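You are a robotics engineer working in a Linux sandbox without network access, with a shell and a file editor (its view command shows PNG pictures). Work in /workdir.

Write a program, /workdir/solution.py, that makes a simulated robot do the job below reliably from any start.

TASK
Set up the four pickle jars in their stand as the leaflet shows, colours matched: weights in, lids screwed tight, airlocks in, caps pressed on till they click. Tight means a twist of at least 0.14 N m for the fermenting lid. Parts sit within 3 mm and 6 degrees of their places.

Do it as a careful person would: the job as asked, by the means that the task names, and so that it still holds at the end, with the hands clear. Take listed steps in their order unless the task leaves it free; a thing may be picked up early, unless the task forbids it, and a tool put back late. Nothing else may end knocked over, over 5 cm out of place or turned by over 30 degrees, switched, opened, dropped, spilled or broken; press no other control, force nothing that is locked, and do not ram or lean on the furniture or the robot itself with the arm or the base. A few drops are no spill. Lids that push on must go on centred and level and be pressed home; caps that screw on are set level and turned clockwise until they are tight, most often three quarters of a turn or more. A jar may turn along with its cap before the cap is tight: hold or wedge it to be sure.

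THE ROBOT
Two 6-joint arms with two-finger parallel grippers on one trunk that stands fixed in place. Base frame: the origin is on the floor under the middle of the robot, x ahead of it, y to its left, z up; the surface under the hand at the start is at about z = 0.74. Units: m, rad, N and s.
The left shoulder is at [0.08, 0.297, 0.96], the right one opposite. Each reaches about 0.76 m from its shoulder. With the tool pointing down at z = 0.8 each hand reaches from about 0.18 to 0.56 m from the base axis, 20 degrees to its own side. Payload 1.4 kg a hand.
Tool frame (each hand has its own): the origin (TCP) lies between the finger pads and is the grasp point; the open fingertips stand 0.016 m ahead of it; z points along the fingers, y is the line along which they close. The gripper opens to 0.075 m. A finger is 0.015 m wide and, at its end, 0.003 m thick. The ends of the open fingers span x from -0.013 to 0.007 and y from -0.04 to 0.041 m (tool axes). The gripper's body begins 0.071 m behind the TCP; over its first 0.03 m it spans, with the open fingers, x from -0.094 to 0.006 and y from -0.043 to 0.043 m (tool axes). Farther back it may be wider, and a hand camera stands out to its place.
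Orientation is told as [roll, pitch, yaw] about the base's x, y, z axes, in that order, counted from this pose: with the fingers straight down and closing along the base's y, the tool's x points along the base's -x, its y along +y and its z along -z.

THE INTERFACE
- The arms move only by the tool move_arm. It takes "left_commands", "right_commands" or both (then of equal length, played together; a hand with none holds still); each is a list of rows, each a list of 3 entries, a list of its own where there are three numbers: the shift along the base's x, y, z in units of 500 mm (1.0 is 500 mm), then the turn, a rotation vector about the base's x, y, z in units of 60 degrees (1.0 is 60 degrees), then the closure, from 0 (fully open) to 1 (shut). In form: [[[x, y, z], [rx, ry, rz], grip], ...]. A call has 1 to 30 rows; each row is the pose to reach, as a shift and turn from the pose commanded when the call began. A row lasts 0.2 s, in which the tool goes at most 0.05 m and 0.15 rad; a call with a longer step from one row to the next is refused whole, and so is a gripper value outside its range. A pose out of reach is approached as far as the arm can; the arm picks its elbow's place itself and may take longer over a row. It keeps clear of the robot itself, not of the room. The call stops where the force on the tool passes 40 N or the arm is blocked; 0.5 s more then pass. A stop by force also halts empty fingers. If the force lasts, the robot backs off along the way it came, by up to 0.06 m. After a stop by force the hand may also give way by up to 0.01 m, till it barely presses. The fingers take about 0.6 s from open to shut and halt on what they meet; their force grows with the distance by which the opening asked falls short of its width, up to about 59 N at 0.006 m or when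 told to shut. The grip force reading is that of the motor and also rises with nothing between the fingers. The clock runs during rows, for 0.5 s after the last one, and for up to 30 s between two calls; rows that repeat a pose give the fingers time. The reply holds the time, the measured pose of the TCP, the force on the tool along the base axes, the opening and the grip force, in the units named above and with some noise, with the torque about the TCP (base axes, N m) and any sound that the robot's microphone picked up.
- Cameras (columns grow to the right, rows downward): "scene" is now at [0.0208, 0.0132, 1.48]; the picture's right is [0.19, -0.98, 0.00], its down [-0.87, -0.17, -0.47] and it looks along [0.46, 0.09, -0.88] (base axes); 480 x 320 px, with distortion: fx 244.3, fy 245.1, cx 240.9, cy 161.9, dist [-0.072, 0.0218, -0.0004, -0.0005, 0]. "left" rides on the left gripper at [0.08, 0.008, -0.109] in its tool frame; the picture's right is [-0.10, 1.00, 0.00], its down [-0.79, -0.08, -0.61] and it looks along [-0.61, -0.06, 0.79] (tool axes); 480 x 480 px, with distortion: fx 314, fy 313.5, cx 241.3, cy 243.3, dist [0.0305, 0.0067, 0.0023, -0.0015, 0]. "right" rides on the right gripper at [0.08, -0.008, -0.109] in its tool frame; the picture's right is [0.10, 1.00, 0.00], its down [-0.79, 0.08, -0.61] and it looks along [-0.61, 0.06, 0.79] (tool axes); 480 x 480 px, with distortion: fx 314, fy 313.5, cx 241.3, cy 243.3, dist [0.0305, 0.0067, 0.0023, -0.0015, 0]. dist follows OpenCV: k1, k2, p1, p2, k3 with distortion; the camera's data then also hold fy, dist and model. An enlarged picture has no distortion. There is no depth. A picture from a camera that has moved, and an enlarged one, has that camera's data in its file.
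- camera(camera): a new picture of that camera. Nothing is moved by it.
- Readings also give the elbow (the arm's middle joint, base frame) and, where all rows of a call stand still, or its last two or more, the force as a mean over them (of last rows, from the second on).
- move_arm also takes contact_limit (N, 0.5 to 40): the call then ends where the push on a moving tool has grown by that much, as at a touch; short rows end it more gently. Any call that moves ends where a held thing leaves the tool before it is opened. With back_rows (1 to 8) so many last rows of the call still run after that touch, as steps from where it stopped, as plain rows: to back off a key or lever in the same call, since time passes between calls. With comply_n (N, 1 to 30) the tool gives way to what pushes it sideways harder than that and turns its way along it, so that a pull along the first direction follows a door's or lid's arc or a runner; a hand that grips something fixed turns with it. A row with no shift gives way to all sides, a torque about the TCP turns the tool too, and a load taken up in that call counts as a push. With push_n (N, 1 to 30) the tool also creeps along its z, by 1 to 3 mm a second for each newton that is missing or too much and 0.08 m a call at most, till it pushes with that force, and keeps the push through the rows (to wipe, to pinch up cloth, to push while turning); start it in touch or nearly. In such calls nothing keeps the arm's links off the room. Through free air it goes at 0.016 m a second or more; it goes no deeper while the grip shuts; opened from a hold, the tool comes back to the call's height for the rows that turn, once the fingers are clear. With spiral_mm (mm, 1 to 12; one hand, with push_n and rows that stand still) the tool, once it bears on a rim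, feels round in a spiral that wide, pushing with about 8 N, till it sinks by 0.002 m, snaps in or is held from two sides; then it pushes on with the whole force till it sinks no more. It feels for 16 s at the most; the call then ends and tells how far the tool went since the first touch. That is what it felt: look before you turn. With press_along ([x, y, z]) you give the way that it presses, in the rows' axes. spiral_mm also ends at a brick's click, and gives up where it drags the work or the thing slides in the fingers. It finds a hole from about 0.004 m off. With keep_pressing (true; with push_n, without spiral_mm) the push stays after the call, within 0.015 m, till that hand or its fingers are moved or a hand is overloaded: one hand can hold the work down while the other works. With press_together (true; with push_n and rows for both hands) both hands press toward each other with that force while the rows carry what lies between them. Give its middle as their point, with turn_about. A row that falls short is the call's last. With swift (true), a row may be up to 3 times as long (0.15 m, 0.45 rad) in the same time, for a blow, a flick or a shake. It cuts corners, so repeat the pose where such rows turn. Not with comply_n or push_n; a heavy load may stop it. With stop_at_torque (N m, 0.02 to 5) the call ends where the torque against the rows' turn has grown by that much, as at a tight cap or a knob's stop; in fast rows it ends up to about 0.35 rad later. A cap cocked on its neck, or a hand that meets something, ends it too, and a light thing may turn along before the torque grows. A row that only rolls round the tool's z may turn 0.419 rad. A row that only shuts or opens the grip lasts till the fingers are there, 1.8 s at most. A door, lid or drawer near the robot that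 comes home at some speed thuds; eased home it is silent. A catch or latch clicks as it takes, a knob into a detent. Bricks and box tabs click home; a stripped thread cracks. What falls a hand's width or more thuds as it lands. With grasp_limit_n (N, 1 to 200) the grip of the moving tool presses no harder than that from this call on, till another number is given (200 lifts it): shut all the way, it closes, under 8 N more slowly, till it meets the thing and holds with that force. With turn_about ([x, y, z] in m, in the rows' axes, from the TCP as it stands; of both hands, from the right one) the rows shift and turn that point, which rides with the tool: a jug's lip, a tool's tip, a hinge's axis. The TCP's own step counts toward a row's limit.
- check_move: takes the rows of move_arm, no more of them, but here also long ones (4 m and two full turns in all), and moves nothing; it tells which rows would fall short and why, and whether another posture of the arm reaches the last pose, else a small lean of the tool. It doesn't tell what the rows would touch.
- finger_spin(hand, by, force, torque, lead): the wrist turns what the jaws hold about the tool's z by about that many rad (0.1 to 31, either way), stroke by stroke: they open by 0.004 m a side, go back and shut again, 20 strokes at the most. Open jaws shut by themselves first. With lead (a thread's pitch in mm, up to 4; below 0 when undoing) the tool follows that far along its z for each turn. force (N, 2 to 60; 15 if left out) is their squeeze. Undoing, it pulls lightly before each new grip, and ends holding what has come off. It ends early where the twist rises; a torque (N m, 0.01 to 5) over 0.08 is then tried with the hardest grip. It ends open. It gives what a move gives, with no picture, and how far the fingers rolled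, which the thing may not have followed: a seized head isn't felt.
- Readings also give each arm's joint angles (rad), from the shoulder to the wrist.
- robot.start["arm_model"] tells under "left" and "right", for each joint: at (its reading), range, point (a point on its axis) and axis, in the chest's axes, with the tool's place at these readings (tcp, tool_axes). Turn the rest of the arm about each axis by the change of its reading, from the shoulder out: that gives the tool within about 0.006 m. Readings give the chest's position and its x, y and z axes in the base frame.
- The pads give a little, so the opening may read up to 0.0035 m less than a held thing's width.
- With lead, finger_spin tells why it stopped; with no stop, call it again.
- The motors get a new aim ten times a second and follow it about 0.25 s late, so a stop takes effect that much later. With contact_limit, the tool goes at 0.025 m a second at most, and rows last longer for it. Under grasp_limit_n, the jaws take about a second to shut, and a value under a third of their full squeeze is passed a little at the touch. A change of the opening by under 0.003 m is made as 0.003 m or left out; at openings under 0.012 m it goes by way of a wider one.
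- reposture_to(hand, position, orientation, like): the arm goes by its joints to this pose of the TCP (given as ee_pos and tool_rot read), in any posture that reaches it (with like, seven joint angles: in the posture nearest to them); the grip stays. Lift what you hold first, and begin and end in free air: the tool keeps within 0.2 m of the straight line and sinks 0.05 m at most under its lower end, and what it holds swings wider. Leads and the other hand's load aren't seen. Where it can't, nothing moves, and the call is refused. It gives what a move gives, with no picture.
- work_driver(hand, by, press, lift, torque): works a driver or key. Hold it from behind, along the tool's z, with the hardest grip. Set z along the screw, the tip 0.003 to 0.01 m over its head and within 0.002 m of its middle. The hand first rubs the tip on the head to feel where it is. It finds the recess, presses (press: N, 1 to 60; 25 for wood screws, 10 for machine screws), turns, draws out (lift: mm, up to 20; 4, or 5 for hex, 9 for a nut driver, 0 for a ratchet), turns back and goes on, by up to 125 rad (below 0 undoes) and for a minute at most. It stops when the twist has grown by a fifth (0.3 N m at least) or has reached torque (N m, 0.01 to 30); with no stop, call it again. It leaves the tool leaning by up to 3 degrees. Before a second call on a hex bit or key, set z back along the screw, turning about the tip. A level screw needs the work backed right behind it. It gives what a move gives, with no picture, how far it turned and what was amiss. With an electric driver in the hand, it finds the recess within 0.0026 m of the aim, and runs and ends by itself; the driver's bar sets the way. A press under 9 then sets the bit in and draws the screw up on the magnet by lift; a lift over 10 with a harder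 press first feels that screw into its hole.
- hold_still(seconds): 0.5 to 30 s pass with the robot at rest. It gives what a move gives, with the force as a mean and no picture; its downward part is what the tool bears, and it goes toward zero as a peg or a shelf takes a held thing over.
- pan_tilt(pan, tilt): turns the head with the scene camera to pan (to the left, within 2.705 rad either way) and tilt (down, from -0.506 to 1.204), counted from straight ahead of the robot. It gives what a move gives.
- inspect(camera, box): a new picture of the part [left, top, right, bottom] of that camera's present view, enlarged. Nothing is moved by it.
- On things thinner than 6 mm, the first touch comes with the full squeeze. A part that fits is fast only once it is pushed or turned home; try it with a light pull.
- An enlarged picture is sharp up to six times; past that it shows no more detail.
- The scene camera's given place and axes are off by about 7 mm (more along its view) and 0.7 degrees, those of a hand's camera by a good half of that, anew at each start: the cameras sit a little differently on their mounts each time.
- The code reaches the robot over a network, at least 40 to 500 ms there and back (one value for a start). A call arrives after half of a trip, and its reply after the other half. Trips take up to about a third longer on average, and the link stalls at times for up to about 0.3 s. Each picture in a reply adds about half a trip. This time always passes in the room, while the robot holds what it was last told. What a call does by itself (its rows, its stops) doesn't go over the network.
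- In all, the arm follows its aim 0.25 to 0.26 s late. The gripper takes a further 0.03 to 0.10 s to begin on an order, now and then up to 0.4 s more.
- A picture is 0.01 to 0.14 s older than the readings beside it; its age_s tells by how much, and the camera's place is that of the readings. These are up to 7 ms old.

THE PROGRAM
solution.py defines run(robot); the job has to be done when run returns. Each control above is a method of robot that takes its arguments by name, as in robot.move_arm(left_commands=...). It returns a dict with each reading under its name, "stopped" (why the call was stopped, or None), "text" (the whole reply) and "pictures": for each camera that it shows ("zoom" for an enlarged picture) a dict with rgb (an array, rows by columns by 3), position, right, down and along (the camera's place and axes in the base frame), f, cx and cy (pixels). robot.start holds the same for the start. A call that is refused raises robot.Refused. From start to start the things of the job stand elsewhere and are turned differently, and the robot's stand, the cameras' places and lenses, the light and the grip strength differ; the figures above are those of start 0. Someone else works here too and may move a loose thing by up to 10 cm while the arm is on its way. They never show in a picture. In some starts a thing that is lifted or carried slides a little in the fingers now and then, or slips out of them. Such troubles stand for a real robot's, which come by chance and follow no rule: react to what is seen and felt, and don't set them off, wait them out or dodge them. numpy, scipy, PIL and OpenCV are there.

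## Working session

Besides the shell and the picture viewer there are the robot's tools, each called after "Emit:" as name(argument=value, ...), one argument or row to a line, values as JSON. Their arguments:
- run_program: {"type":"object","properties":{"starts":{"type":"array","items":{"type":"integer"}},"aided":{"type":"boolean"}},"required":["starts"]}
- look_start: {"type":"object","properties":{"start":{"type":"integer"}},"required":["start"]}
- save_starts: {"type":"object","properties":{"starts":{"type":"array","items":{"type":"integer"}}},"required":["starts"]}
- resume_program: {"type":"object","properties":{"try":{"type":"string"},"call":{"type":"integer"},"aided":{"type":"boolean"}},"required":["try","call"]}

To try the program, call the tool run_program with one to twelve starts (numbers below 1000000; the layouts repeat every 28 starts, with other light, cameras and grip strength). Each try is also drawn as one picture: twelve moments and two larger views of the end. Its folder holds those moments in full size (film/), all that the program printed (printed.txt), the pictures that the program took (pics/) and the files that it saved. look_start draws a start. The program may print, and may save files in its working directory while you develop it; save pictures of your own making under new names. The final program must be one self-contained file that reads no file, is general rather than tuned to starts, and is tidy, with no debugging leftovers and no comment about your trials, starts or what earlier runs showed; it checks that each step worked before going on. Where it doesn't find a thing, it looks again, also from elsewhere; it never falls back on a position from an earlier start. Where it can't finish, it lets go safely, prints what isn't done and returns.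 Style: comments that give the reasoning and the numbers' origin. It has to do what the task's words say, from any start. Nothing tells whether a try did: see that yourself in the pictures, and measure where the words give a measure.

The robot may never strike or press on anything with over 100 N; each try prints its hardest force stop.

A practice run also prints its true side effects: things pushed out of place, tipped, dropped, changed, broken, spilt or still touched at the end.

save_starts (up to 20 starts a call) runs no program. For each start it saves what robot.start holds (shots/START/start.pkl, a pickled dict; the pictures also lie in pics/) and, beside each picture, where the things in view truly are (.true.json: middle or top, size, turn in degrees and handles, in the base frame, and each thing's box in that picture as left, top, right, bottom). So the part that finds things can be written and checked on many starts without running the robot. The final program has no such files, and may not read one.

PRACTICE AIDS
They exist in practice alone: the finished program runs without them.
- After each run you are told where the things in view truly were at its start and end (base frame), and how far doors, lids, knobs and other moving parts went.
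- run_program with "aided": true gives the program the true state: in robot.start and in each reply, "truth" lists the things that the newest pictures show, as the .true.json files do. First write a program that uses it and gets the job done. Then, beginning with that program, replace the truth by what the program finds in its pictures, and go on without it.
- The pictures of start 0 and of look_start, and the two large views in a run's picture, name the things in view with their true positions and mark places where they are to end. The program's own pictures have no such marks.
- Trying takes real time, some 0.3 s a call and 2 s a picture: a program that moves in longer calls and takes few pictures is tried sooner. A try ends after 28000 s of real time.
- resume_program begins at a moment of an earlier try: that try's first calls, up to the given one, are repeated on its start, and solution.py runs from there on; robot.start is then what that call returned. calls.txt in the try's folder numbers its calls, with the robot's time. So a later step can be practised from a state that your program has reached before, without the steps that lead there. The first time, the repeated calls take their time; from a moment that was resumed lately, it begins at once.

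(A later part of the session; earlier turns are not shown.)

```bash
cd /workdir && cat src/i_job.py
```

```text
# ------------------------------------------------------------------------------------------------
# The job.
# ------------------------------------------------------------------------------------------------

# In the leaflet's order. on: what a thing sits on; height: of its foot over that one's; depth: how far below
# the rim that is; loose: how much higher it is let go, or stands until it is home; within: below that it
# counts as in; play: sideways, as a sigma.
Seat = collections.namedtuple("Seat", "on height depth loose within play")
SEAT = {"jar": Seat("stand", 0.0105, 0.0155, 0.0, 0.006, 0.0006),
        "weight": Seat("jar", 0.069, 0.026, 0.002, 0.012, 0.0012),
        "lid": Seat("jar", 0.081, 0.014, 0.005, 0.008, 0.0005),
        "airlock": Seat("lid", 0.015, 0.011, 0.003, 0.005, 0.0005),
        "cap": Seat("airlock", 0.0635, 0.0105, 0.002, 0.004, 0.0005)}
# Where a seat is tried, one after the other: along the fingers' lean, and across it, where pictures tell more.
ASIDE = 0.001 * np.array([[0, 0], [0, 0], [-1.8, 0], [1.8, 0], [0, 1.5], [0, -1.5]])
# The lid needs 0.14 N m. The wrist's friction adds up to 0.09 to the reading, so that is what means nothing.
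FREE_TORQUE, TIGHT_TORQUE = 0.11, 0.24
EMPTY = 0.004  # the opening of fingers that have shut on nothing
PATIENCE = 12  # mishaps that one step of the leaflet may have
CRUISE = TABLE_Z + HEIGHT["jar"] + 0.03  # an empty hand passes over whatever may have been moved into its way

# Views of the table: distance, inward bearing and height of the tool, its turn and its lean (degrees).
TOUR = ((0.30, 40, 0.97, 0, 3), (0.38, 45, 0.95, -30, 15), (0.33, 5, 0.96, 30, 0), (0.25, -10, 0.94, 0, -3),
        (0.36, -30, 0.95, 10, 5), (0.44, 10, 0.94, 0, 25))


def parked(arm):
    """High, and drawn back to its own side, an arm hides nothing from the head."""
    return from_polar(arm, [0.26, (-25 if arm.hand == "right" else 40) * DEG, 1.16, 0, 0, -45 * DEG])


class Job:
    def __init__(self, robot):
        self.robot, self.world = robot, World(robot, Arm)
        self.planner = Planner(self.world)
        self.doubted = None  # the thing that is being worked on
        self.mapped = self.sure = False  # whether the room has been seen at all, and since the last mishap
        self.wary = True  # whether a neighbour that seems to be gone is a reason to look round

    @property
    def troubles(self):
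        return Mishap, self.robot.Refused, np.linalg.LinAlgError, cv2.error

    # Looking round.

    def travel(self, arm, goal):
        held = arm.held
        load = held.local(envelope(held.kind)) if held else np.zeros((0, 3))
        width = max(arm.width, (1 - arm.closure) * FULL_WIDTH)
        path = find_path(Room(self.world), arm, arm.tool, goal, width, load)
        if path is None:
            raise NoWay(f"the {arm.hand} arm finds no free way")
        if path:
            arm.follow(path)

    def park(self, arms):
        for arm in arms:
            if norm(arm.tool.p - parked(arm).p) > 0.05:
                self.travel(arm, parked(arm))

    def begin(self):
        """The first look. The head then stays as it is: its pictures are enlarged instead."""
        world = self.world
        self.park(world.arms.values())
        if world.head is None:
            world.read(self.robot.pan_tilt(pan=0.0, tilt=0.95))
            world.head = Head(world.belief, self.robot.camera(camera="scene")["pictures"]["scene"])
        picture = world.panorama()
        world.map_room(picture)
        world.find_stand(picture)
        world.observe(picture, world.head)
        world.search([picture])
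        world.find_rack(picture)
        world.observe(picture, world.head)
        self.tour(picture)
        self.mapped = True

    def tour(self, panorama, doubts=()):
        """Views from many postures show what the head can't see, and how each arm differs from its readings."""
        world, pictures = self.world, [panorama]
        for arm in world.arms.values():
            side, first = SIDE[arm.hand], len(pictures)
            for out, bearing, height, turn, tilt in TOUR:
                try:
                    self.travel(arm, from_polar(arm, [out, side * bearing * DEG, height, side * turn * DEG, 0, -tilt * DEG]))
                except NoWay:
                    continue
                pictures.append(world.through_hand(arm))
                if len(pictures) <= first + 3:
                    world.align(pictures[-1], arm)
                world.observe(pictures[-1], arm, most=12)
            self.park([arm])
        for picture in pictures:
            if world.stand.local is None:
                world.find_stand(picture)
        world.review(pictures)
        world.search_again(pictures, doubts)
        trace("missing", [str(thing) for thing in world.things if thing.local is None])

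    def survey(self):
        """With both arms out of the way, check all that is known and look for what is not."""
        world = self.world
        self.park(world.arms.values())
        picture = world.panorama()
        world.find_stand(picture)
        verdicts, lost = world.observe(picture, world.head), []
        for thing in sorted(world.parts(), key=lambda thing: list(SEAT).index(thing.kind)):
            verdict = verdicts.get(thing)
            if not thing.holder and (verdict is False or thing.parent in lost or (thing is self.doubted and not verdict)):
                lost.append(thing)
        trace("LOST", [(str(thing), thing.pose.p, verdicts.get(thing)) for thing in lost])
        for thing in lost:
            if not thing.seat:
                thing.forget()
        world.search_again([picture], lost)
        world.observe(picture, world.head)
        doubts = [thing for thing in lost if thing.seat and thing.misses > 1]
        if (doubts or len(world.known()) < len(world.things)) and not any(arm.held for arm in world.arms.values()):
            self.tour(picture, doubts)
        self.wary, self.doubted = bool(lost), None
        trace("missing", [str(thing) for thing in world.things if thing.local is None])

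    def look(self, arm, things, zoom=None):
        """Measure these things, and others near, with the hand's camera and the head's. Verdicts by thing."""
        world = self.world
        verdicts = world.observe(world.through_hand(arm), arm, things, most=7)
        if zoom:
            picture = world.through_head(things[-1].middle, zoom)
            for thing, verdict in world.observe(picture, world.head, things, most=6).items():
                if verdict or verdicts.get(thing) is None:
                    verdicts[thing] = verdict
        for thing, verdict in verdicts.items():
            thing.misses = 0 if verdict else thing.misses + (verdict is False)
        check(things)
        return verdicts

    # Choosing what to do next.

    def done(self, kind, colour):
        thing = self.world.seated(kind, colour)
        return thing is not None and (thing.fast or kind not in ("lid", "cap"))

    def seat_pose(self, kind, colour):
        seat = SEAT[kind]
        return Pose(self.world.seated(seat.on, colour).pose([POCKET_X[colour] * (kind == "jar"), 0, seat.height]))

    def standoff(self, thing, colour):
        return thing.pose.p - self.seat_pose(thing.kind, colour).p

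    def open_places(self, kind):
        """The colours at which all that comes before this kind is done, and this one is not."""
        earlier = list(SEAT)[:list(SEAT).index(kind)]
        return [colour for colour in COLOURS if all(self.done(each, colour) for each in earlier) and not self.done(kind, colour)]

    def moves(self, kind):
        """What could be moved next, the best first: the thing, the colour of its place, and the leg or None."""
        world, planner = self.world, self.planner
        held = [arm.held for arm in world.arms.values() if arm.held]
        for thing in [] if held else planner.hemmed_in(kind):
            yield thing, None, planner.aside(thing) or planner.rake(thing)
        for thing in held:  # after two mishaps in one grip, a fresh grip is the better way on
            if planner.distrust(thing, thing.holder.grasp) > 1:
                yield thing, None, planner.aside(thing)
        goals = {colour: self.seat_pose(kind, colour) for colour in self.open_places(kind)}
        loose = [thing for thing in held or world.known(kind)
                 if thing.kind == kind and thing.seat is None and thing.colour in (None, *goals)]
        rooms = {colour: Room(world, world.stack(colour)) for colour in goals}
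        grasps = {thing: planner.all_grasps(thing) for thing in loose}
        starts = {thing: planner.starts(thing, grasps[thing]) for thing in loose}
        pairs = [(thing, colour) for thing in loose for colour in goals if thing.colour in (None, colour) and starts[thing]]

        def ends(among, colour):
            return planner.choices([grasp for grasp in among if grasp.firm], rooms[colour], goals[colour])

        legs = {(thing, colour): planner.direct(starts[thing], ends(starts[thing], colour), goals[colour]) for thing, colour in pairs}
        direct = [pair for pair in pairs if legs[pair]]

        def urgency(pair):  # first serve what has the fewest other partners
            return min(sum(other[i] is pair[i] for other in direct) for i in (0, 1)), min(leg.cost for leg in legs[pair])

        for thing, colour in sorted(direct, key=urgency):
            yield thing, colour, planner.cheapest(thing, legs[thing, colour])
        for thing, colour in pairs:
            yield thing, colour, planner.cheapest(thing, planner.indirect(thing, grasps[thing], starts[thing], ends(grasps[thing], colour)))
        for other in held or [other for thing in loose for other in planner.in_the_way(thing)]:
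            yield other, None, planner.aside(other)
        for thing in loose:
            yield thing, None, planner.rake(thing)

    def touch(self, thing, grasp, tool):
        """Set the shut fingertips on a thing's top."""
        arm = grasp.arm
        arm.sounds = ""
        self.approach(thing, grasp, tool.moved(UP * 0.006))
        arm.point = grasp.point
        arm.shift(-UP * 0.006, free=False)
        arm.sink(5.0, 0.006)

    def rake(self, thing, leg):
        arm, shift = leg.grasp.arm, leg.put.p - leg.pick.p
        self.touch(thing, leg.grasp, leg.pick)
        arm.glide(arm.tool.moved(shift), 0.006, push=5.0, free=False)
        arm.press(0.0)
        thing.put(thing.pose.moved(shift), sliding(thing.kind, thing.pose, 0.008))
        self.withdraw(thing, leg.grasp)

    # Taking and letting go.

    def approach(self, thing, grasp, tool):
        """Bring the open fingers round a thing, as tool is to it now; it may be moved meanwhile."""
        arm, planned, rise = grasp.arm, thing.pose, grasp.rise(thing.pose)
        self.park(other for other in self.world.arms.values() if other is not arm)
        arm.closure = 1 - grasp.hold.opening / FULL_WIDTH

        def at(height):
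            if is_lying(planned):
                return (thing.pose @ planned.inv() @ tool).moved(UP * height)
            return tool.moved(thing.pose.p - planned.p + UP * height)

        high = next((height for height in np.linspace(max(rise, CRUISE - tool.p[2]), rise, 6)
                     if arm.posture_for(at(height), 0.0) is not None and not arm.is_stretched(at(height))), rise)
        self.travel(arm, at(high))
        for other, verdict in self.confirm(arm, thing, 3).items():
            if verdict is False and self.wary and other.seat is None and norm(other.middle - thing.middle) < 0.2:
                raise Mishap(f"the {other} is not where it was")
        if high > rise + 0.03:
            arm.glide(at(rise), 0.02)
            self.confirm(arm, thing, proof=False)
        arm.glide(at(rise))
        if is_lying(planned) and self.world.turn_round(self.world.through_hand(arm), thing):
            raise Mishap(f"the {thing} lies the other way round")
        arm.glide(at(0.0))
        self.confirm(arm, thing, proof=False)
        arm.settle(Pose(), at(0.0), 0.0015)

    def confirm(self, arm, thing, zoom=None, proof=True):
        """See that a thing is where it should be. Without proof it is enough that nothing speaks against that."""
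        verdicts = self.look(arm, [thing], zoom)
        if not verdicts.get(thing):
            arm.rest(3.0)  # a stretched arm may swing for so long
            verdicts = self.look(arm, [thing], 5)
        if verdicts.get(thing) is False or (proof and not verdicts.get(thing)):
            raise Mishap(f"the {thing} is not where it should be")
        return verdicts

    def check_hold(self, arm, others=(), zoom=None):
        """Measure how the held thing sits in the fingers; if it doesn't show there, it has slid farther."""
        thing = arm.held
        if arm.width < EMPTY:
            raise Mishap(f"the {thing} has slipped out of the fingers")
        verdicts = self.look(arm, [*others, thing], zoom)
        if verdicts.get(thing) is False:
            thing.loosen(4 * thing.freedom())
            verdicts = self.look(arm, [*others, thing], zoom)
        return verdicts

    def take(self, thing, grasp):
        arm, hold = grasp.arm, grasp.hold
        arm.grip(hold.force)
        if abs(arm.width - hold.width) > 0.005:
            raise Mishap(f"the grip on the {thing} is {arm.width * 1000:.0f} mm wide")
        local = arm.tool.inv() @ thing.pose  # the pads centre it, and set its axis square to their travel
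        local = Pose(local.p, rot(swing(local.z, local.z * [1, 0, 1])) @ local.R)
        local.p[1] = 0.0
        thing.put(arm.tool @ local, in_frame(arm.tool, [0.001, 0.0003, 0.001, 0.4 * DEG, DEG, 0.4 * DEG]), arm)
        arm.held, arm.grasp, arm.load, arm.point = thing, grasp, hold.load, local(UP * HEIGHT[thing.kind] / 2)

    def release(self, arm):
        """Let go of the held thing, which is in its seat or on the table."""
        thing, pose = arm.held, arm.held.pose
        arm.load = 0.0
        arm.press(0.0)
        arm.open_to(HOLD[thing.kind].width + (0.008 if thing.kind == "weight" else 0.02))
        arm.held = None
        if thing.seat:
            self.assume_seated(thing)
        else:
            pose = lying(thing.middle, np.arctan2(*pose.z[1::-1]), thing.kind) if is_lying(pose) else Pose(np.r_[pose.p[:2], TABLE_Z])
            thing.leave(pose, sliding(thing.kind, pose, 0.002))

    def assume_seated(self, thing):
        seat = SEAT[thing.kind]
        unsure = seat.loose * (thing.kind in ("lid", "cap"))  # pictures have to tell how far down these are
        thing.put(self.seat_pose(thing.kind, thing.seat).moved(UP * unsure / 2), spread(seat.play, 0.0004 + unsure / 2, (0.3 + 300 * unsure) * DEG),
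                  self.world.seated(seat.on, thing.seat))

    def withdraw(self, thing, grasp):
        """Lift the hand off a thing, and see that it has stayed."""
        grasp.arm.shift(UP * (grasp.rise(thing.pose) + 0.01))
        if thing.seat and thing.kind in ("jar", "weight"):
            if self.look(grasp.arm, [thing], 6).get(thing) is False:
                raise Mishap(f"the {thing} has not stayed in its place")
        else:
            self.confirm(grasp.arm, thing, 6)
        trace("REP seated", thing, thing.seat and (self.standoff(thing, thing.seat) * 1e3).round(1), round(np.arccos(min(1.0, thing.local.z[2])) / DEG, 1))

    def tool_for(self, thing, pose, like):
        """The tool's pose, turned as little as can be from like, that gives the held thing this pose."""
        R = rot(swing(like.R @ thing.local.z, pose.z)) @ like.R
        return Pose(pose.p - R @ thing.local.p, R)

    def set_down(self, thing, leg):
        arm = thing.holder
        self.travel(arm, self.tool_for(thing, leg.pose, leg.put).moved(UP * 0.03))
        self.check_hold(arm, zoom=3)
        arm.glide(self.tool_for(thing, leg.pose, leg.put), 0.006, free=False)
        arm.press(2.0)

    # Fitting.

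    def sight(self, thing, colour, zoom):
        """Measure the held thing against what it goes into."""
        below, stand = self.world.seated(SEAT[thing.kind].on, colour), self.world.stand
        verdicts = self.check_hold(thing.holder, dict.fromkeys([stand, below]), zoom)
        if verdicts.get(thing) is False or abs(thing.holder.width - HOLD[thing.kind].width) > 0.005:
            raise Mishap(f"the {thing} is badly held")
        if not verdicts.get(below) and not verdicts.get(stand):
            raise Mishap(f"the {below} is not where it was")

    def insert(self, thing, colour, leg):
        """Lower the held thing into its seat. If it stays on the rim, lift it, measure anew and try again."""
        arm, seat, lean = thing.holder, SEAT[thing.kind], leg.put.z * [1, 1, 0]

        def over(gap, aside=0.0):
            tool = self.tool_for(thing, self.seat_pose(thing.kind, colour), leg.put)
            if arm.posture_for(tool, 0.08) is None:
                raise Mishap(f"the {thing} sits too far askew in the fingers")
            return tool.moved(UP * gap + aside)

        self.travel(arm, over(seat.depth + 0.03))
        self.sight(thing, colour, 4)
        for along, across in ASIDE:
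            # Leaning fingers come down about a millimetre beyond their aim, as the wrist lags.
            aside = along * unit(lean) + across * leg.put.R[:, 1] - 0.001 * lean
            arm.glide(over(seat.depth + 0.008))
            self.sight(thing, colour, 6)
            arm.settle(thing.local, over(seat.depth + 0.003, aside) @ thing.local, 0.0005)
            check([thing])
            arm.glide(over(seat.loose, aside), 0.004, free=False)
            trace("REP down", thing, round(leg.grasp.tilt / DEG), (self.standoff(thing, colour) * 1e3).round(1))
            height = self.standoff(thing, colour)[2]
            if thing.kind != "weight" and height < seat.depth - 0.001:
                arm.sink(4.0, height)
            trace("REP sunk", thing, (self.standoff(thing, colour) * 1e3).round(1))
            if thing.kind in ("airlock", "cap") and not arm.heard_click():  # these may slide in the fingers instead
                arm.press(0.0)
                thing.loosen(thing.freedom())
                self.sight(thing, colour, 6)
                trace("REP seen", thing, (self.standoff(thing, colour) * 1e3).round(1), round(np.arccos(thing.pose.z[2]) / DEG, 1))
            if self.standoff(thing, colour)[2] < seat.within or arm.heard_click():
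                thing.seat = colour
                return
            arm.press(0.0)
            thing.loosen(thing.freedom())
        raise Mishap(f"the {thing} does not go in")

    def centre(self, weight):
        """The jar leaves a weight 3 mm of play, so it is let go in the very middle."""
        arm = weight.holder
        arm.settle(weight.local, Pose(self.seat_pose("weight", weight.seat)(UP * SEAT["weight"].loose), weight.pose.R), 0.0005, 0.0015)
        trace("REP centred", (self.standoff(weight, weight.seat) * 1e3).round(1))

    def twist(self, arm, axis, angle, push, stray):
        """Turn the tool clockwise about an upright axis, while its push down goes to so many newtons."""
        level, middle = arm.tool, arm.tool(arm.point)
        if arm.held:
            middle = arm.held.pose.p
            level = level.turned_about(middle, swing(arm.held.pose.z, UP))
        level = level.moved((axis - middle) * [1, 1, 0])
        pushes = arm.pushes(push, stray, int(np.ceil(abs(angle) / (4.5 * DEG))))
        turns = np.linspace(0, -angle, len(pushes) + 1)[1:]
        arm.follow([level.turned_about(axis, UP * turn) for turn in turns], push=pushes, free=False)

    def click(self, cap):
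        """Press a cap home with the shut fingertips. A still arm that pushes so hard would count as blocked,
        so the hand turns to and fro a little."""
        grasp, tool = self.planner.pressing(cap)
        arm = grasp.arm
        trace("PLAN click", grasp)
        self.planner.tried.append((cap, grasp))
        self.touch(cap, grasp, tool)
        for i, push in enumerate((10.0, 14.0, 18.0, 22.0, 26.0, 29.0)):
            try:
                self.twist(arm, cap.pose.p, (-1) ** i * 12 * DEG, push, STILL_STRAY)
            finally:
                cap.fast = arm.heard_click()
            trace("REP click", push, ((arm.tool(grasp.point) - cap.pose(UP * HEIGHT["cap"])) * 1e3).round(1), arm.force, arm.sounds)
            if cap.fast:
                break
        arm.press(0.0)
        self.assume_seated(cap)
        self.withdraw(cap, grasp)
        # A cap that stays silent under the full push twice, and is seen to be down, was home already.
        cap.fast |= self.planner.tries(cap) > 1 and self.standoff(cap, cap.seat)[2] < 0.001
        if not cap.fast:
            raise Mishap("the cap has not clicked")

    def strokes(self, lid, grasp, headings):
        """Each time it is asked, leaves the lid gripped at the first of these headings."""
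        arm = grasp.arm
        self.approach(lid, grasp, grasp.tool(Pose(lid.pose.p), headings[0]))
        while True:
            self.take(lid, grasp)
            arm.press(6.0)
            yield
            arm.follow([grasp.tool(Pose(lid.pose.p), heading) for heading in headings[::-1]])
            self.confirm(arm, lid)
            arm.settle(Pose(), grasp.tool(Pose(lid.pose.p), headings[0]), 0.002)

    def screw(self, lid):
        """Turn the lid, stroke by stroke. The jar would turn along, so at the end it is wedged into its pocket
        by a push on the lid: each newton down holds about 0.011 N m, and a slant presses it to the wall too."""
        jar, (grasp, headings) = self.world.seated("jar", lid.seat), self.planner.turning(lid)
        arm, start, torques = grasp.arm, lid.turned, [0.0]
        trace("PLAN screw", grasp, len(headings))
        self.planner.tried.append((lid, grasp))
        for _ in self.strokes(lid, grasp, headings):
            left = headings[0] - headings[-1]
            while left > 12 * DEG and not lid.fast:
                snug = sum(torque > FREE_TORQUE for torque in torques)
                angle, push = min(left, (20 if snug else 45) * DEG), 10.0
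                if snug or lid.turned > 4 * np.pi:
                    arm.slant = 0.25 * (lid.turned > np.pi)  # so little tips no jar; the lid must be in its thread
                    push = min(28.0, 19.0 + 1.5 * snug, arm.most_push(TURNING_STRAY))
                self.twist(arm, jar.pose.p, angle, push, TURNING_STRAY)
                left, lid.turned = left - angle, lid.turned + angle
                torques.append(arm.torque[2])
                trace("REP turn", round(lid.turned / DEG), round(arm.push, 1), arm.torque[2], (self.standoff(lid, lid.seat) * 1e3).round(1))
                lid.fast = min(torques[-2:]) > TIGHT_TORQUE
            self.release(arm)
            if lid.fast:
                break
            if lid.turned > start + 6 * np.pi:
                raise Mishap(f"the {lid} does not get tight")
        self.assume_seated(jar)
        self.withdraw(lid, grasp)
        # The thread is about 1.3 turns long. A lid that jams much sooner, and stands high, is cocked.
        if lid.turned < 300 * DEG and self.standoff(lid, lid.seat)[2] > 0.002:
            self.unscrew(lid, grasp, headings[::-1])
            raise Mishap(f"the {lid} was cocked")

    def unscrew(self, lid, grasp, headings):
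        """Turn a lid back to a quarter turn before its start, where it drops level again."""
        axis, stroke = self.world.seated("jar", lid.seat).pose.p, headings[-1] - headings[0]
        for _ in self.strokes(lid, grasp, headings):
            self.twist(grasp.arm, axis, -stroke, 20.0 if lid.fast else 4.0, TURNING_STRAY)
            self.release(grasp.arm)
            lid.fast, lid.turned = False, lid.turned - stroke
            if lid.turned < -np.pi / 2:
                break

    def step(self, kind):
        """One carry, or the finishing of a thing that is loosely in its place."""
        if self.world.stand.local is None:
            raise NoWay("the stand is not found")
        for colour in self.open_places(kind):
            self.doubted = self.world.seated(kind, colour)
            if self.doubted:
                return self.screw(self.doubted) if kind == "lid" else self.click(self.doubted)
        move = next((move for move in self.moves(kind) if move[2]), None)
        if move is None:
            raise NoWay(f"no {kind} is found that can be brought to its place")
        self.carry(*move)

    def carry(self, thing, colour, leg):
        trace("PLAN", thing, thing.pose.p, colour, leg.grasp, leg.grasp.firm, round(leg.cost, 2), leg.final)
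        arm, self.doubted = leg.grasp.arm, thing
        self.planner.tried.append((thing, leg.grasp))
        if leg.grasp.hold in TOUCH.values():
            return self.rake(thing, leg)
        if not arm.held:
            self.approach(thing, leg.grasp, leg.pick)
            self.take(thing, leg.grasp)
            arm.shift(UP * LIFT)
            self.check_hold(arm)
        if leg.final:
            arm.sounds, thing.turned = "", 0.0
            self.insert(thing, colour, leg)
            if thing.kind == "weight":
                self.centre(thing)
            elif thing.kind == "airlock":
                arm.sink(9.0, self.standoff(thing, colour)[2] + 0.001)
            thing.fast = thing.kind == "cap" and arm.heard_click()
        else:
            self.set_down(thing, leg)
            thing.set_aside = True
        self.release(arm)
        self.withdraw(thing, leg.grasp)

    def recover(self):
        """Get the hands clear, and see how things stand."""
        self.get_clear()
        if self.mapped:
            self.survey()
        else:
            self.begin()
        self.sure = True

    def get_clear(self):
        """After a mishap: let go of what is seated, and lift the hands."""
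        for arm in self.world.arms.values():
            thing = arm.held
            if thing:
                arm.rest(1.5)  # time for the fingers to shut, if they are empty
            if thing and arm.width < EMPTY:
                arm.held, arm.load = None, 0.0
                thing.forget()
            elif thing and thing.seat:
                self.release(arm)
            if not arm.held and arm.closure == 1 and arm.width > EMPTY:
                arm.open_to(arm.width + 0.012)  # only a little, since the fingers may be within a jar
            top = max([CRUISE] + [block_of(other).top + 0.03 for other in self.world.known()
                                  if other.holder is None and block_of(other).outside(arm.tool.p) < 0.02])
            if arm.tool.p[2] < top:
                arm.shift(UP * (top - arm.tool.p[2]), free=arm.aim_known)
            arm.find_aim()

    def stage(self, kind):
        """One step of the leaflet. After a mishap the job goes on from what it then sees."""
        mishaps = 0
        for _ in range(40):
            if not self.open_places(kind) or mishaps > PATIENCE:
                break
            try:
                if not self.sure:
                    self.recover()
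                else:
                    self.step(kind)
                    self.planner.tried.clear()
                    self.wary, self.doubted = True, None
            except self.troubles as trouble:
                trace("MISHAP", trouble)
                print(f"{trouble}; looking again")
                mishaps, self.sure = mishaps + (3 if isinstance(trouble, NoWay) else 1), False
            snapshot(self)

    def finish(self):
        """Put down whatever is still in a hand, draw the arms back, and look the result over."""
        for _ in range(3):
            try:
                self.get_clear()
                for thing in [arm.held for arm in self.world.arms.values() if arm.held]:
                    leg = self.planner.aside(thing)
                    if leg:
                        self.carry(thing, None, leg)
                return self.recover()
            except self.troubles as trouble:
                print(trouble)

    def undone(self):
        return [f"{colour} {kind}" for kind in SEAT for colour in COLOURS if not self.done(kind, colour)]


def run(robot):
    job = Job(robot)
    for _ in range(2):  # a second pass takes up what the last look found wanting
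        for kind in SEAT:
            job.stage(kind)
        job.finish()
        if not job.undone():
            print("All four jars are set up.")
            return
    print("Not done:", ", ".join(job.undone()))
```

```bash
cd /workdir && cat src/g_control.py src/d_model.py && sed -n '/^class ArmModel/,$p' src/e_world.py
```

```text
# ------------------------------------------------------------------------------------------------
# Moving an arm. Its joints are soft springs with friction, so each command is the wanted angle,
# plus the lag that friction will cause, plus the wind-up that gives a wanted force.
# ------------------------------------------------------------------------------------------------

STIFFNESS = np.array([80.0, 80, 80, 10, 10, 10])  # N m per rad, from pressing on the table
LAG, LAG_PER_TORQUE = np.array([3, 2.5, 1.5, 5, 3, 2.5]) * 1e-3, 1.1e-3  # rad, and rad per N m that the joint bears
SCATTER = np.array([1.5, 3, 4, 4, 2, 2]) * 1e-3  # rad: how exactly a joint stops, once it slips
# How far (m) the command may lie off the tool when a call ends; beyond, the robot calls the arm blocked.
STILL_STRAY, TURNING_STRAY = 0.08, 0.13
SUBSETS = [list(some) for count in range(1, 7) for some in itertools.combinations(range(6), count)]


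class Mishap(Exception):
    """A step did not go as planned; the job looks again and goes on from what it finds."""


class NoWay(Mishap):
    """There is no free way to a pose; nothing has moved."""


class Arm(ArmModel):
    def __init__(self, world, hand, reading):
        super().__init__(world.belief, hand, reading)
        self.world, self.aim, self.aim_known = world, self.read_pose(reading), True
        self.command, self.closure, self.push, self.sounds = self.q, 0.0, 0.0, ""
        self.held = self.grasp = None
        self.point = np.zeros(3)  # where, in the tool's frame, loads and pushes act
        self.slant = 0.0  # how far a push may lean away from the wrist: newtons outward for each one down
        self.way = np.zeros(6)  # from -1 to 1: which way each joint is leaning on its friction
        self.friction = np.ones(6)  # of each joint, against the usual

    def send(self, commands, **options):
        """Play these joint commands, a row each, with more rows where a step would be too long."""
        poses, last = [], self.aim
        for command in commands:
            step = last.twist_to(Posture(self.hand, command).tool)
            parts = int(max(norm(step[:3]) / 0.042, norm(step[3:]) / 0.13)) + 1
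            poses += [last.nudged(step * (i + 1) / parts) for i in range(parts)]
            last = poses[-1]
        self.command = commands[-1]
        for first in range(0, len(poses), 30):
            twists = [self.aim.twist_to(pose) for pose in poses[first:first + 30]]
            rows = [[list(twist[:3] / 0.5), list(twist[3:] / (60 * DEG)), self.closure] for twist in twists]
            reply = self.world.robot.move_arm(**{self.hand + "_commands": rows}, **options)
            self.world.read(reply)
            self.aim = self.aim.nudged(twists[-1])
            self.sounds += str(reply.get("heard", ""))
            if reply["stopped"] or "out of reach" in reply["text"]:
                trace("STOP", reply["stopped"], self.width, self.force)
                self.aim, self.command, self.aim_known = self.read_pose(reply), self.q, False
                self.way[:] = self.push = self.slant = 0.0
                raise Mishap(f"the {self.hand} arm was stopped: {reply['stopped'] or 'out of reach'}")

    def wind_up(self, q, push):
        """What the joints need beyond q to bear the load, and to push down with so many newtons."""
        posture = Posture(self.hand, q)
        point = posture.tool(self.point)
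        lever = point - posture.points[3]
        outward = unit(lever * [1, 1, 0]) * min(self.slant, norm(lever[:2]) / max(-lever[2], 0.01))
        return (self.load * UP + push * (outward - UP)) @ posture.slopes(point)[:3] / STIFFNESS

    def most_push(self, stray):
        """The push at which the command lies so far off the tool."""
        off = Posture(self.hand, self.q + self.wind_up(self.q, 20.0)).tool.p - Posture(self.hand, self.q).tool.p
        return 20.0 * stray / norm(off)

    def pushes(self, force, stray, rows=0):
        """A push for each row: by 3 N a row to force, held for a moment, then eased to what may last."""
        change = 3.0 * np.arange(1, 1 + max(rows, int(abs(force - self.push) / 3) + 1 + 2 * (force > 0)))
        easing = np.arange(force - 3, self.most_push(stray) - 3, -3.0)
        return np.r_[self.push + np.clip(force - self.push, -change, change), easing]

    def paced(self, rows, most):
        """Rows are put in between where shoulder or elbow would turn by over most (rad), since they lag unevenly.
        An elbow that is straightened fast sets the whole arm swinging, so that is done slowly."""
        rows = np.vstack([np.r_[self.q, self.push], rows])
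        stretching, paced = rows[:, 2].min() < STRETCHED, []
        for a, b in zip(rows, rows[1:]):
            elbow = 0.035 if stretching and min(a[2], b[2]) < 1.0 else most
            paced += list(np.linspace(a, b, 2 + int(max(abs(b[1] - a[1]) / most, abs(b[2] - a[2]) / elbow)))[1:])
        return paced

    def drive(self, path, push=0.0, free=True, most=0.15):
        """Go through these joint readings. In free air, where the arm ends tells its friction."""
        commands, last = [], self.q
        for row in self.paced(np.c_[path, np.broadcast_to(push, len(path))], most):
            q, self.push = row[:6], row[6]
            self.way = np.clip(self.way + (q - last) / 0.002, -1, 1)
            lag = LAG + LAG_PER_TORQUE * np.abs(Posture(self.hand, q).gravity(self.load))
            commands.append(np.clip(q + self.way * self.friction * lag + self.wind_up(q, self.push), END_LOW, END_HIGH))
            last = q
        record("from", self.hand, self.q, np.array(path), np.array(commands), self.load, push, free)
        self.send(commands + commands[-1:])
        self.slant *= self.push > 0
        record("to", self.hand, self.q, self.force, self.torque, self.way.copy())
        if free:
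            short = np.clip((last - self.q) * np.trunc(self.way) / lag, -1, 1)
            self.friction = np.clip(self.friction + 0.1 * short, 0.5, 2.0)
        trace("  drive", self.hand, len(commands), "short", np.round((last - self.q) * 1e3), "xyz", np.round((Posture(self.hand, last).tool.p - Posture(self.hand, self.q).tool.p) * 1e3, 1), "F", self.force, self.torque, "w", self.width, self.sounds)

    def follow(self, tools, **options):
        self.drive([self.joints(tool) for tool in tools], **options)

    def glide(self, goal, pace=0.012, **options):
        """A short, straight move of the tool, slower at both ends."""
        twist = self.tool.twist_to(goal)
        parts = eased(max(norm(twist[:3]) / pace, norm(twist[3:]) / 0.08))
        self.follow([self.tool.nudged(twist * part) for part in parts], most=5 * pace, **options)

    def shift(self, by, **options):
        self.glide(self.tool.moved(by), **options)

    def settle(self, local, goal, across, upright=0.002):
        """Bring a frame that rides with the tool (local) to goal, within across (m) sideways.

        A joint that slips stops a little anywhere, so only those are moved that gain more than they add."""
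        goal = self.attainable(goal @ local.inv()) @ local
        scale = 1 / np.array([across, across, upright, DEG, DEG, 3 * DEG])
        for _ in range(6):
            now = self.tool @ local
            error = scale * now.twist_to(goal)
            if norm(error) < 1.3:
                break
            slopes = scale[:, None] * self.posture.slopes(self.base.inv()(now.p))
            best, least = None, error @ error
            for some in SUBSETS:
                step = np.zeros(6)
                step[some] = np.linalg.lstsq(slopes[:, some], error, rcond=None)[0]
                cost = norm(error - slopes @ step) ** 2 + norm(slopes[:, some] * SCATTER[some]) ** 2 + step @ step / 0.05 ** 2
                if cost < least:
                    best, least = step, cost
            if best is None:
                break
            self.way = np.sign(best)
            self.drive([self.q + best])
        trace("  settled", np.round((self.tool @ local).twist_to(goal) * ([1e3] * 3 + [57] * 3), 1))

    def press(self, force):
        """Push straight down from where the tool is with so many newtons."""
        self.way[:] = 0
        pushes = self.pushes(force, STILL_STRAY)
        self.drive([self.q] * len(pushes), push=pushes, free=False)

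    def sink(self, force, most):
        """Push down until the tool goes no deeper, or by most (m); going down uses the wind-up, so it is renewed."""
        floor = self.tool.p[2] - most
        for _ in range(5):
            height = self.tool.p[2]
            self.press(force)
            if height - self.tool.p[2] < 0.001 or self.tool.p[2] < floor:
                break

    def rest(self, seconds):
        self.world.read(self.world.robot.hold_still(seconds=seconds))

    def open_to(self, width):
        self.closure = float(np.clip(1 - width / FULL_WIDTH, 0, 1))
        self.send([self.command] * 3)

    def grip(self, force):
        self.closure = 1.0
        self.send([self.command] * 7, grasp_limit_n=force)

    def heard_click(self):
        return "snap" in self.sounds or "click" in self.sounds

    def find_aim(self):
        """After a stop, the commanded pose is known only roughly; a move by joints sets it anew."""
        if not self.aim_known:
            self.aim = Posture(self.hand, self.q).tool
            angles = Rotation.from_matrix(self.aim.R @ TOOL_DOWN).as_euler("xyz")
            self.world.read(self.world.robot.reposture_to(hand=self.hand, position=list(self.aim.p), orientation=list(angles)))
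            self.aim_known = True


def eased(steps):
    """Shares of a way, about that many, closer together at both ends."""
    count = int(np.ceil(steps * 1.3 + 0.5))
    part = np.arange(1, count + 1) / count
    return part - 0.6 * np.sin(2 * np.pi * part) / (2 * np.pi) * (count > 2)


# ------------------------------------------------------------------------------------------------
# The arm's geometry. Lengths and ranges are those of robot.start["arm_model"], without its idle
# third joint: shoulder yaw, shoulder pitch, elbow, wrist pitch, wrist yaw, roll.
# ------------------------------------------------------------------------------------------------

SIDE = {"left": -1, "right": 1}
SHOULDER_AHEAD, UPPER_ARM, FOREARM, WRIST_DROP = 0.02, 0.264, np.array([0.245, 0, 0.06]), 0.074
WRIST_IN_TOOL = np.array([-0.044, 0, -0.1663])
# The ends of travel, and the bounds that plans keep to.
END_LOW, END_HIGH = np.array([-2.55, -1.52, 0.34, -1.52, 0.05, -2.04]), np.array([2.55, 2.04, 3.04, 1.525, 3.09, 2.04])
JOINT_LOW, JOINT_HIGH = END_LOW + [0.14, 0.14, 0.08, 0.14, 0.14, 0.14], END_HIGH - [0.14, 0.1, 0.14, 0.04, 0.14, 0.1]
# The elbow is straight at 0.24 rad. Near that it has to turn far for a short step of the tool.
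STRAIGHTEST, STRETCHED = 0.38, 0.6
MASSES = np.array([1.25, 0.6, 0.75, 0.6])  # kg, lumped at elbow, wrist pitch, wrist yaw and hand
FULL_WIDTH = 0.075
FINGERTIP = np.array([0.0055, 0.00135, 0.016])  # its y counts from the finger's inner face
# A finger's sloping edge (z, x), from a picture of the hand's side; its other edge is straight.
FINGER_EDGE = ((0.016, -0.005), (0.008, -0.013), (0.0, -0.021), (-0.01, -0.031), (-0.02, -0.041), (-0.033, -0.059), (-0.046, -0.092))


def about(axis, angle):
    """A turn about the x, y or z axis (0, 1, 2)."""
    R = np.eye(3)
    i, j = (axis + 1) % 3, (axis + 2) % 3
    R[i, i] = R[j, j] = np.cos(angle)
    R[j, i] = np.sin(angle)
    R[i, j] = -R[j, i]
    return R


def yaw_axis(hand):
    return np.array([0.06, -0.3 * SIDE[hand], 0.96])


class Posture:
    """Where the joints and the tool are at these joint angles."""

    def __init__(self, hand, q):
        self.q, s = q, SIDE[hand]
        yawed = about(2, s * q[0])
        upper = yawed @ about(1, q[1])
        fore = upper @ about(1, q[2] - np.pi / 2)
        pitched = fore @ about(1, q[3] - np.pi / 2)
        swung = pitched @ about(0, -s * (q[4] - np.pi / 2))
        self.points = np.cumsum([yaw_axis(hand), yawed[:, 0] * SHOULDER_AHEAD, upper[:, 2] * UPPER_ARM,
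                                 fore @ FOREARM, -pitched[:, 2] * WRIST_DROP, np.zeros(3)], axis=0)
        self.axes = np.array([s * UP] + [yawed[:, 1]] * 3 + [-s * pitched[:, 0], -s * swung[:, 2]])
        R = swung @ about(2, -s * q[5]) @ TOOL_DOWN
        self.tool = Pose(self.points[5] - R @ WRIST_IN_TOOL, R)

    def slopes(self, point):
        """The twist at a point of the tool for a radian of each joint (in columns)."""
        return np.vstack([np.cross(self.axes, point - self.points).T, self.axes.T])

    def gravity(self, load):
        """Gravity's torque about each joint, with a load (N) at the TCP."""
        places = np.vstack([self.points[2:5], (self.points[5] + self.tool.p) / 2, self.tool.p])
        beyond = np.arange(6)[:, None] <= np.array([1, 2, 3, 5, 5])
        levers = ((places - self.points[:, None]) * (beyond * np.r_[9.81 * MASSES, load])[..., None]).sum(1)
        return self.axes[:, 1] * levers[:, 0] - self.axes[:, 0] * levers[:, 1]


def joints_for(hand, tool, least_elbow=0.0):
    """The joint angles, elbow up, that give this pose. One that is too far away is drawn inward."""
    s = SIDE[hand]
    wrist = tool(WRIST_IN_TOOL) - yaw_axis(hand)
    yaw = np.arctan2(wrist[1], wrist[0])
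    R = about(2, -yaw) @ tool.R
    sway, pitch = np.arcsin(np.clip(R[1, 2], -1, 1)), np.arctan2(-R[0, 2], -R[2, 2])
    out = np.hypot(*wrist[:2]) - SHOULDER_AHEAD + WRIST_DROP * np.sin(pitch)
    up = wrist[2] + WRIST_DROP * np.cos(pitch)
    fore, straight = norm(FOREARM), np.arctan2(FOREARM[2], FOREARM[0])
    squares, product = UPPER_ARM ** 2 + fore ** 2, 2 * UPPER_ARM * fore
    out = min(out, np.sqrt(max(squares + product * np.cos(max(least_elbow - straight, 0)) - up ** 2, 0)))
    bend = np.arccos(np.clip((out ** 2 + up ** 2 - squares) / product, -1, 1))
    shoulder = np.arctan2(out, up) - np.arctan2(fore * np.sin(bend), UPPER_ARM + fore * np.cos(bend))
    elbow = bend + straight
    rest = about(0, -sway) @ about(1, -pitch) @ R @ TOOL_DOWN
    return np.array([s * yaw, shoulder, elbow, pitch + np.pi - shoulder - elbow, np.pi / 2 - s * sway,
                     -s * np.arctan2(rest[1, 0], rest[0, 0])])


def leaning(heading, tilt):
    """Tool axes with the fingers closing level, and leaning by tilt from straight down toward heading."""
    return about(2, heading) @ about(1, -tilt) @ TOOL_DOWN


def lattice(xs, ys, zs):
    return np.array(list(itertools.product(xs, ys, zs)), float)


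def finger_points(width, side, margin=0.0):
    """Points along the edges of one finger, a wedge that grows from its tip, in the tool's frame."""
    rings = []
    for z, back in FINGER_EDGE:
        xs = np.linspace(back - margin, 0.007 + margin, 2 + int(-back / 0.018))
        ys = width / 2 + np.array([-margin, 0.003 + 0.33 * (0.016 - z) + margin])
        rings.append(lattice(xs, side * ys, [z + margin]))
    return np.vstack(rings)


# The gripper's body, the camera and its stalk, as points on their hulls, from the same picture.
BODY = np.vstack([lattice(np.linspace(-0.096, 0.007, 6), np.linspace(-0.063, 0.063, 7), [-0.056]),
                  lattice(np.linspace(-0.096, 0.007, 4), (-0.04, 0, 0.04), [-0.085])])
CAMERA = np.array([(x, y, z) for x, z in ((0.068, -0.122), (0.084, -0.105), (0.1, -0.119), (0.084, -0.135)) for y in (-0.02, 0.02)])
BRACKET = lattice((-0.015, 0.005, 0.025, 0.045), (-0.012, 0.012), (-0.115, -0.127))
LINK_RADIUS = 0.045
PLATE = lattice((0.1, 0.17), (-0.38, 0.38), (0.83, 0.853))  # the front of the plate that carries the arms
class ArmModel:
    """Where a hand truly is. errors: a twist of the arm's base, each joint's offset, its give under
    torque, and a play that is new whenever that joint has moved. Spreads are from calibration."""
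    PLAY = np.array([0.12, 0.07, 0.07, 0.1, 0.1, 0.1]) * DEG

    def __init__(self, belief, hand, reading):
        self.belief, self.hand, self.load, self.gain = belief, hand, 0.0, np.ones(3)
        self.errors, self.tips = np.zeros(24), []
        self.errors[4] = -1.0 * DEG
        self.errors[12:18] = np.array([0, 0.04, 0.08, 0.3, 0.15, 0.15]) * DEG
        sigmas = np.r_[0.012, 0.005, 0.005, np.array([0.4, 0.5, 0.4, 0.6, 0.6, 0.6, 2.8, 2.8, 2.8]) * DEG,
                       0.6 * self.errors[12:18], self.PLAY, [0.004] * 3, [0.4 * DEG] * 3]
        self.slot = belief.add(self, sigmas)
        self.q = joints_for(hand, self.read_pose(reading))
        self.mount = self.read_pose(reading).inv() @ Picture(reading["pictures"][hand]).told
        self.read(reading)

    def read_pose(self, reading):
        R = Rotation.from_euler("xyz", reading[self.hand + "_tool_rot"]).as_matrix()
        return Pose(reading[self.hand + "_ee_pos"], R @ TOOL_DOWN)

    def read(self, reading):
        q = joints_for(self.hand, self.read_pose(reading))
        keep = np.exp(-np.maximum(np.abs(q - self.q) - 0.001, 0) / 0.03)
        self.errors[18:] *= keep
        start = self.slot.start
        self.belief.fade(slice(start + 18, start + 24), keep, np.diag((1 - keep ** 2) * self.PLAY ** 2))
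        self.q, self.width = q, reading[self.hand + "_width"]
        self.force, self.torque = (np.array(reading[self.hand + key]) for key in ("_ft_force", "_ft_torque"))
        self.correct(np.zeros(30))

    def correct(self, change):
        self.errors += change[:24]
        self.mount = self.mount.nudged(change[24:])
        self.base = Pose().turned_about(yaw_axis(self.hand), self.errors[3:6]).moved(self.errors[:3])
        self.posture = Posture(self.hand, self.q + self.deflection(self.q))
        self.tool = self.base @ self.posture.tool

    @property
    def pose(self):
        return self.tool

    def deflection(self, q):
        return self.errors[6:12] + self.errors[12:18] * Posture(self.hand, q).gravity(self.load) + self.errors[18:]

    def joints(self, tool):
        """The readings at which the tool truly has this pose, or comes nearest to it."""
        q = joints_for(self.hand, self.base.inv() @ tool, STRAIGHTEST)
        return q - self.deflection(q)

    def attainable(self, tool):
        return self.base @ Posture(self.hand, joints_for(self.hand, self.base.inv() @ tool, STRAIGHTEST)).tool

    def is_stretched(self, tool):
        return joints_for(self.hand, self.base.inv() @ tool)[2] < STRETCHED

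    def posture_for(self, tool, slack):
        """The arm's posture with the tool at this pose, or None if a joint is over slack beyond its bounds."""
        q = joints_for(self.hand, self.base.inv() @ tool)
        read = q - self.errors[6:12]
        if q[2] > JOINT_LOW[2] - slack and (read > JOINT_LOW - slack).all() and (read < JOINT_HIGH + slack).all():
            return Posture(self.hand, q)
        return None

    def frame(self):
        joint = both(self.base.R) @ self.posture.slopes(self.posture.tool.p)
        block = np.c_[carried(np.eye(6), self.tool.p - yaw_axis(self.hand)), joint,
                      joint * self.posture.gravity(self.load), joint, np.zeros((6, 6))]
        return self.tool, self.belief.slopes(self.slot, block)

    def mount_slopes(self, block):
        return self.belief.slopes(slice(self.slot.stop - 6, self.slot.stop), block)

    def view(self):
        tool, slopes = self.frame()
        eye = tool @ self.mount
        return eye, carried(slopes, eye.p - tool.p) + self.mount_slopes(both(tool.R))

    def hulls(self, with_links):
        """Convex parts that may hide things from a camera."""
        parts = [self.tool(finger_points(self.width, side, 0.002)) for side in (1, -1)] + [self.tool(BODY)]
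        if with_links:
            ball = LINK_RADIUS * unit(lattice(*[(-1, 0, 1)] * 3))
            joints = np.vstack([self.base(self.posture.points[1:5]), self.tool([-0.044, 0, -0.1])])
            parts += [self.tool(CAMERA), self.tool(BRACKET)]
            parts += [np.vstack([a + ball, b + ball]) for a, b in zip(joints, joints[1:])]
        return parts

    def fingertips(self):
        return self.tool(FINGERTIP * [[1, 1, 1], [1, -1, 1]] + np.outer([1, -1], [0, self.width / 2, 0]))

    def find_fingertips(self, picture):
        """Pixels of the ends of the two dark fingers, or None."""
        grey = cv2.GaussianBlur(picture.rgb.max(2).astype(np.float32), (0, 0), 0.7)
        steps = np.arange(-0.014, 0.014, 1e-4)
        found = []
        for tip in self.fingertips():
            end, back = picture.project([tip, tip - 0.03 * self.tool.z])
            along = unit(end - back) * picture.f / ((tip - picture.pose.p) @ picture.pose.z)
            at = end + steps[:, None, None] * along + steps[:, None] * along[::-1] * [1, -1]
            patch = cv2.remap(grey, at.astype(np.float32), None, cv2.INTER_LINEAR)
            dark, light = np.percentile(patch[:30], 15), np.median(patch[-60:])
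            labels = cv2.connectedComponents((patch < (dark + light) / 2).astype(np.uint8))[1]
            if light < 1.4 * dark or not labels[0].any():
                return None
            rows, columns = np.nonzero(labels == np.bincount(labels[0][labels[0] > 0]).argmax())
            last = rows > rows.max() - 15
            found.append(at[rows[last], columns[last]].mean(0))
        return np.array(found)

    def calibrate_mount(self, picture):
        """The open fingertips tie the camera to the fingers, once three pictures agree on where they show."""
        pixels = self.find_fingertips(picture) if self.tips is not None and self.width > 0.0735 else None
        if pixels is None:
            return
        self.tips.append(pixels)
        alike = [each for each in self.tips if np.abs(each - pixels).max() < 1.2]
        if len(alike) < 3:
            return
        self.tips = None
        for _ in range(2):  # twice, since the first correction is too large to be linear
            eye = picture.pose = self.view()[0]
            tips = self.fingertips()
            expected = picture.project(tips)
            block = np.zeros((4, 6))
            for i, twist in enumerate(1e-4 * both(self.tool.R).T):
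                picture.pose = eye.nudged(twist)
                block[:, i] = (picture.project(tips) - expected).ravel() / 1e-4
            self.belief.update(self.mount_slopes(block), np.eye(4), (np.mean(alike, axis=0) - expected).ravel())
```

```bash
cd /workdir; cat tr.sh; cat mk.py; ls runs
```

```text
#!/bin/bash
# tr.sh run from to [pattern]: trace lines of these calls
awk -v a=$2 -v b=$3 '$1+0>=a && $1+0<=b' runs/$1/trace.txt | grep -v " cand " | grep -- "${4:-.}" | tr -s ' ' | cut -c1-${W:-170}
"""mk.py final | mk.py exp.py [run call]  (exp.py defines main(robot); with run+call, STATE holds the snapshot)"""
import sys,glob,re,pickle,base64
s=''.join(open(f).read() for f in sorted(glob.glob('/workdir/src/*.py')))
if sys.argv[1]=='final':
    s=re.sub(r'^ *(trace|snapshot|check|record)\(.*\n','',s,flags=re.M)
else:
    s=s.replace('\ndef run(robot):','\ndef run_job(robot):')+open('dev.py').read()+open(sys.argv[1]).read(); n=0
    if len(sys.argv)>2:
        n=int(sys.argv[3]); s+='\nSTATE=%r\n'%base64.b64encode(pickle.load(open(f'runs/{sys.argv[2]}/states.pkl','rb'))[n]).decode()
    s+=f'\ndef run(robot): harness(robot,main,{n})\n'
compile(s,'solution.py','exec'); open('/workdir/solution.py','w').write(s)
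002_start1
004_start0
006_start0
007_start0
007_start23
007_start9
008_start0
008_start28
009_start14
009_start17
009_start2
009_start21
009_start23
009_start3
010_start1
011_start1
012_start1
013_start1
013_start3
014_start1
015_start1
016_start1
017_start1
018_start1
019_start0
019_start1
019_start4
020_start0
020_start21
020_start23
020_start4
020_start8
020_start9
021_start114
021_start116
021_start119
021_start120
021_start121
021_start123
021_start126
021_start127
021_start132
021_start134
021_start135
021_start139
022_start123
023_start123
024_start123
025_start113
025_start117
026_start113
026_start114
026_start115
026_start116
026_start117
026_start118
026_start119
026_start122
026_start123
026_start124
026_start135
026_start139
```

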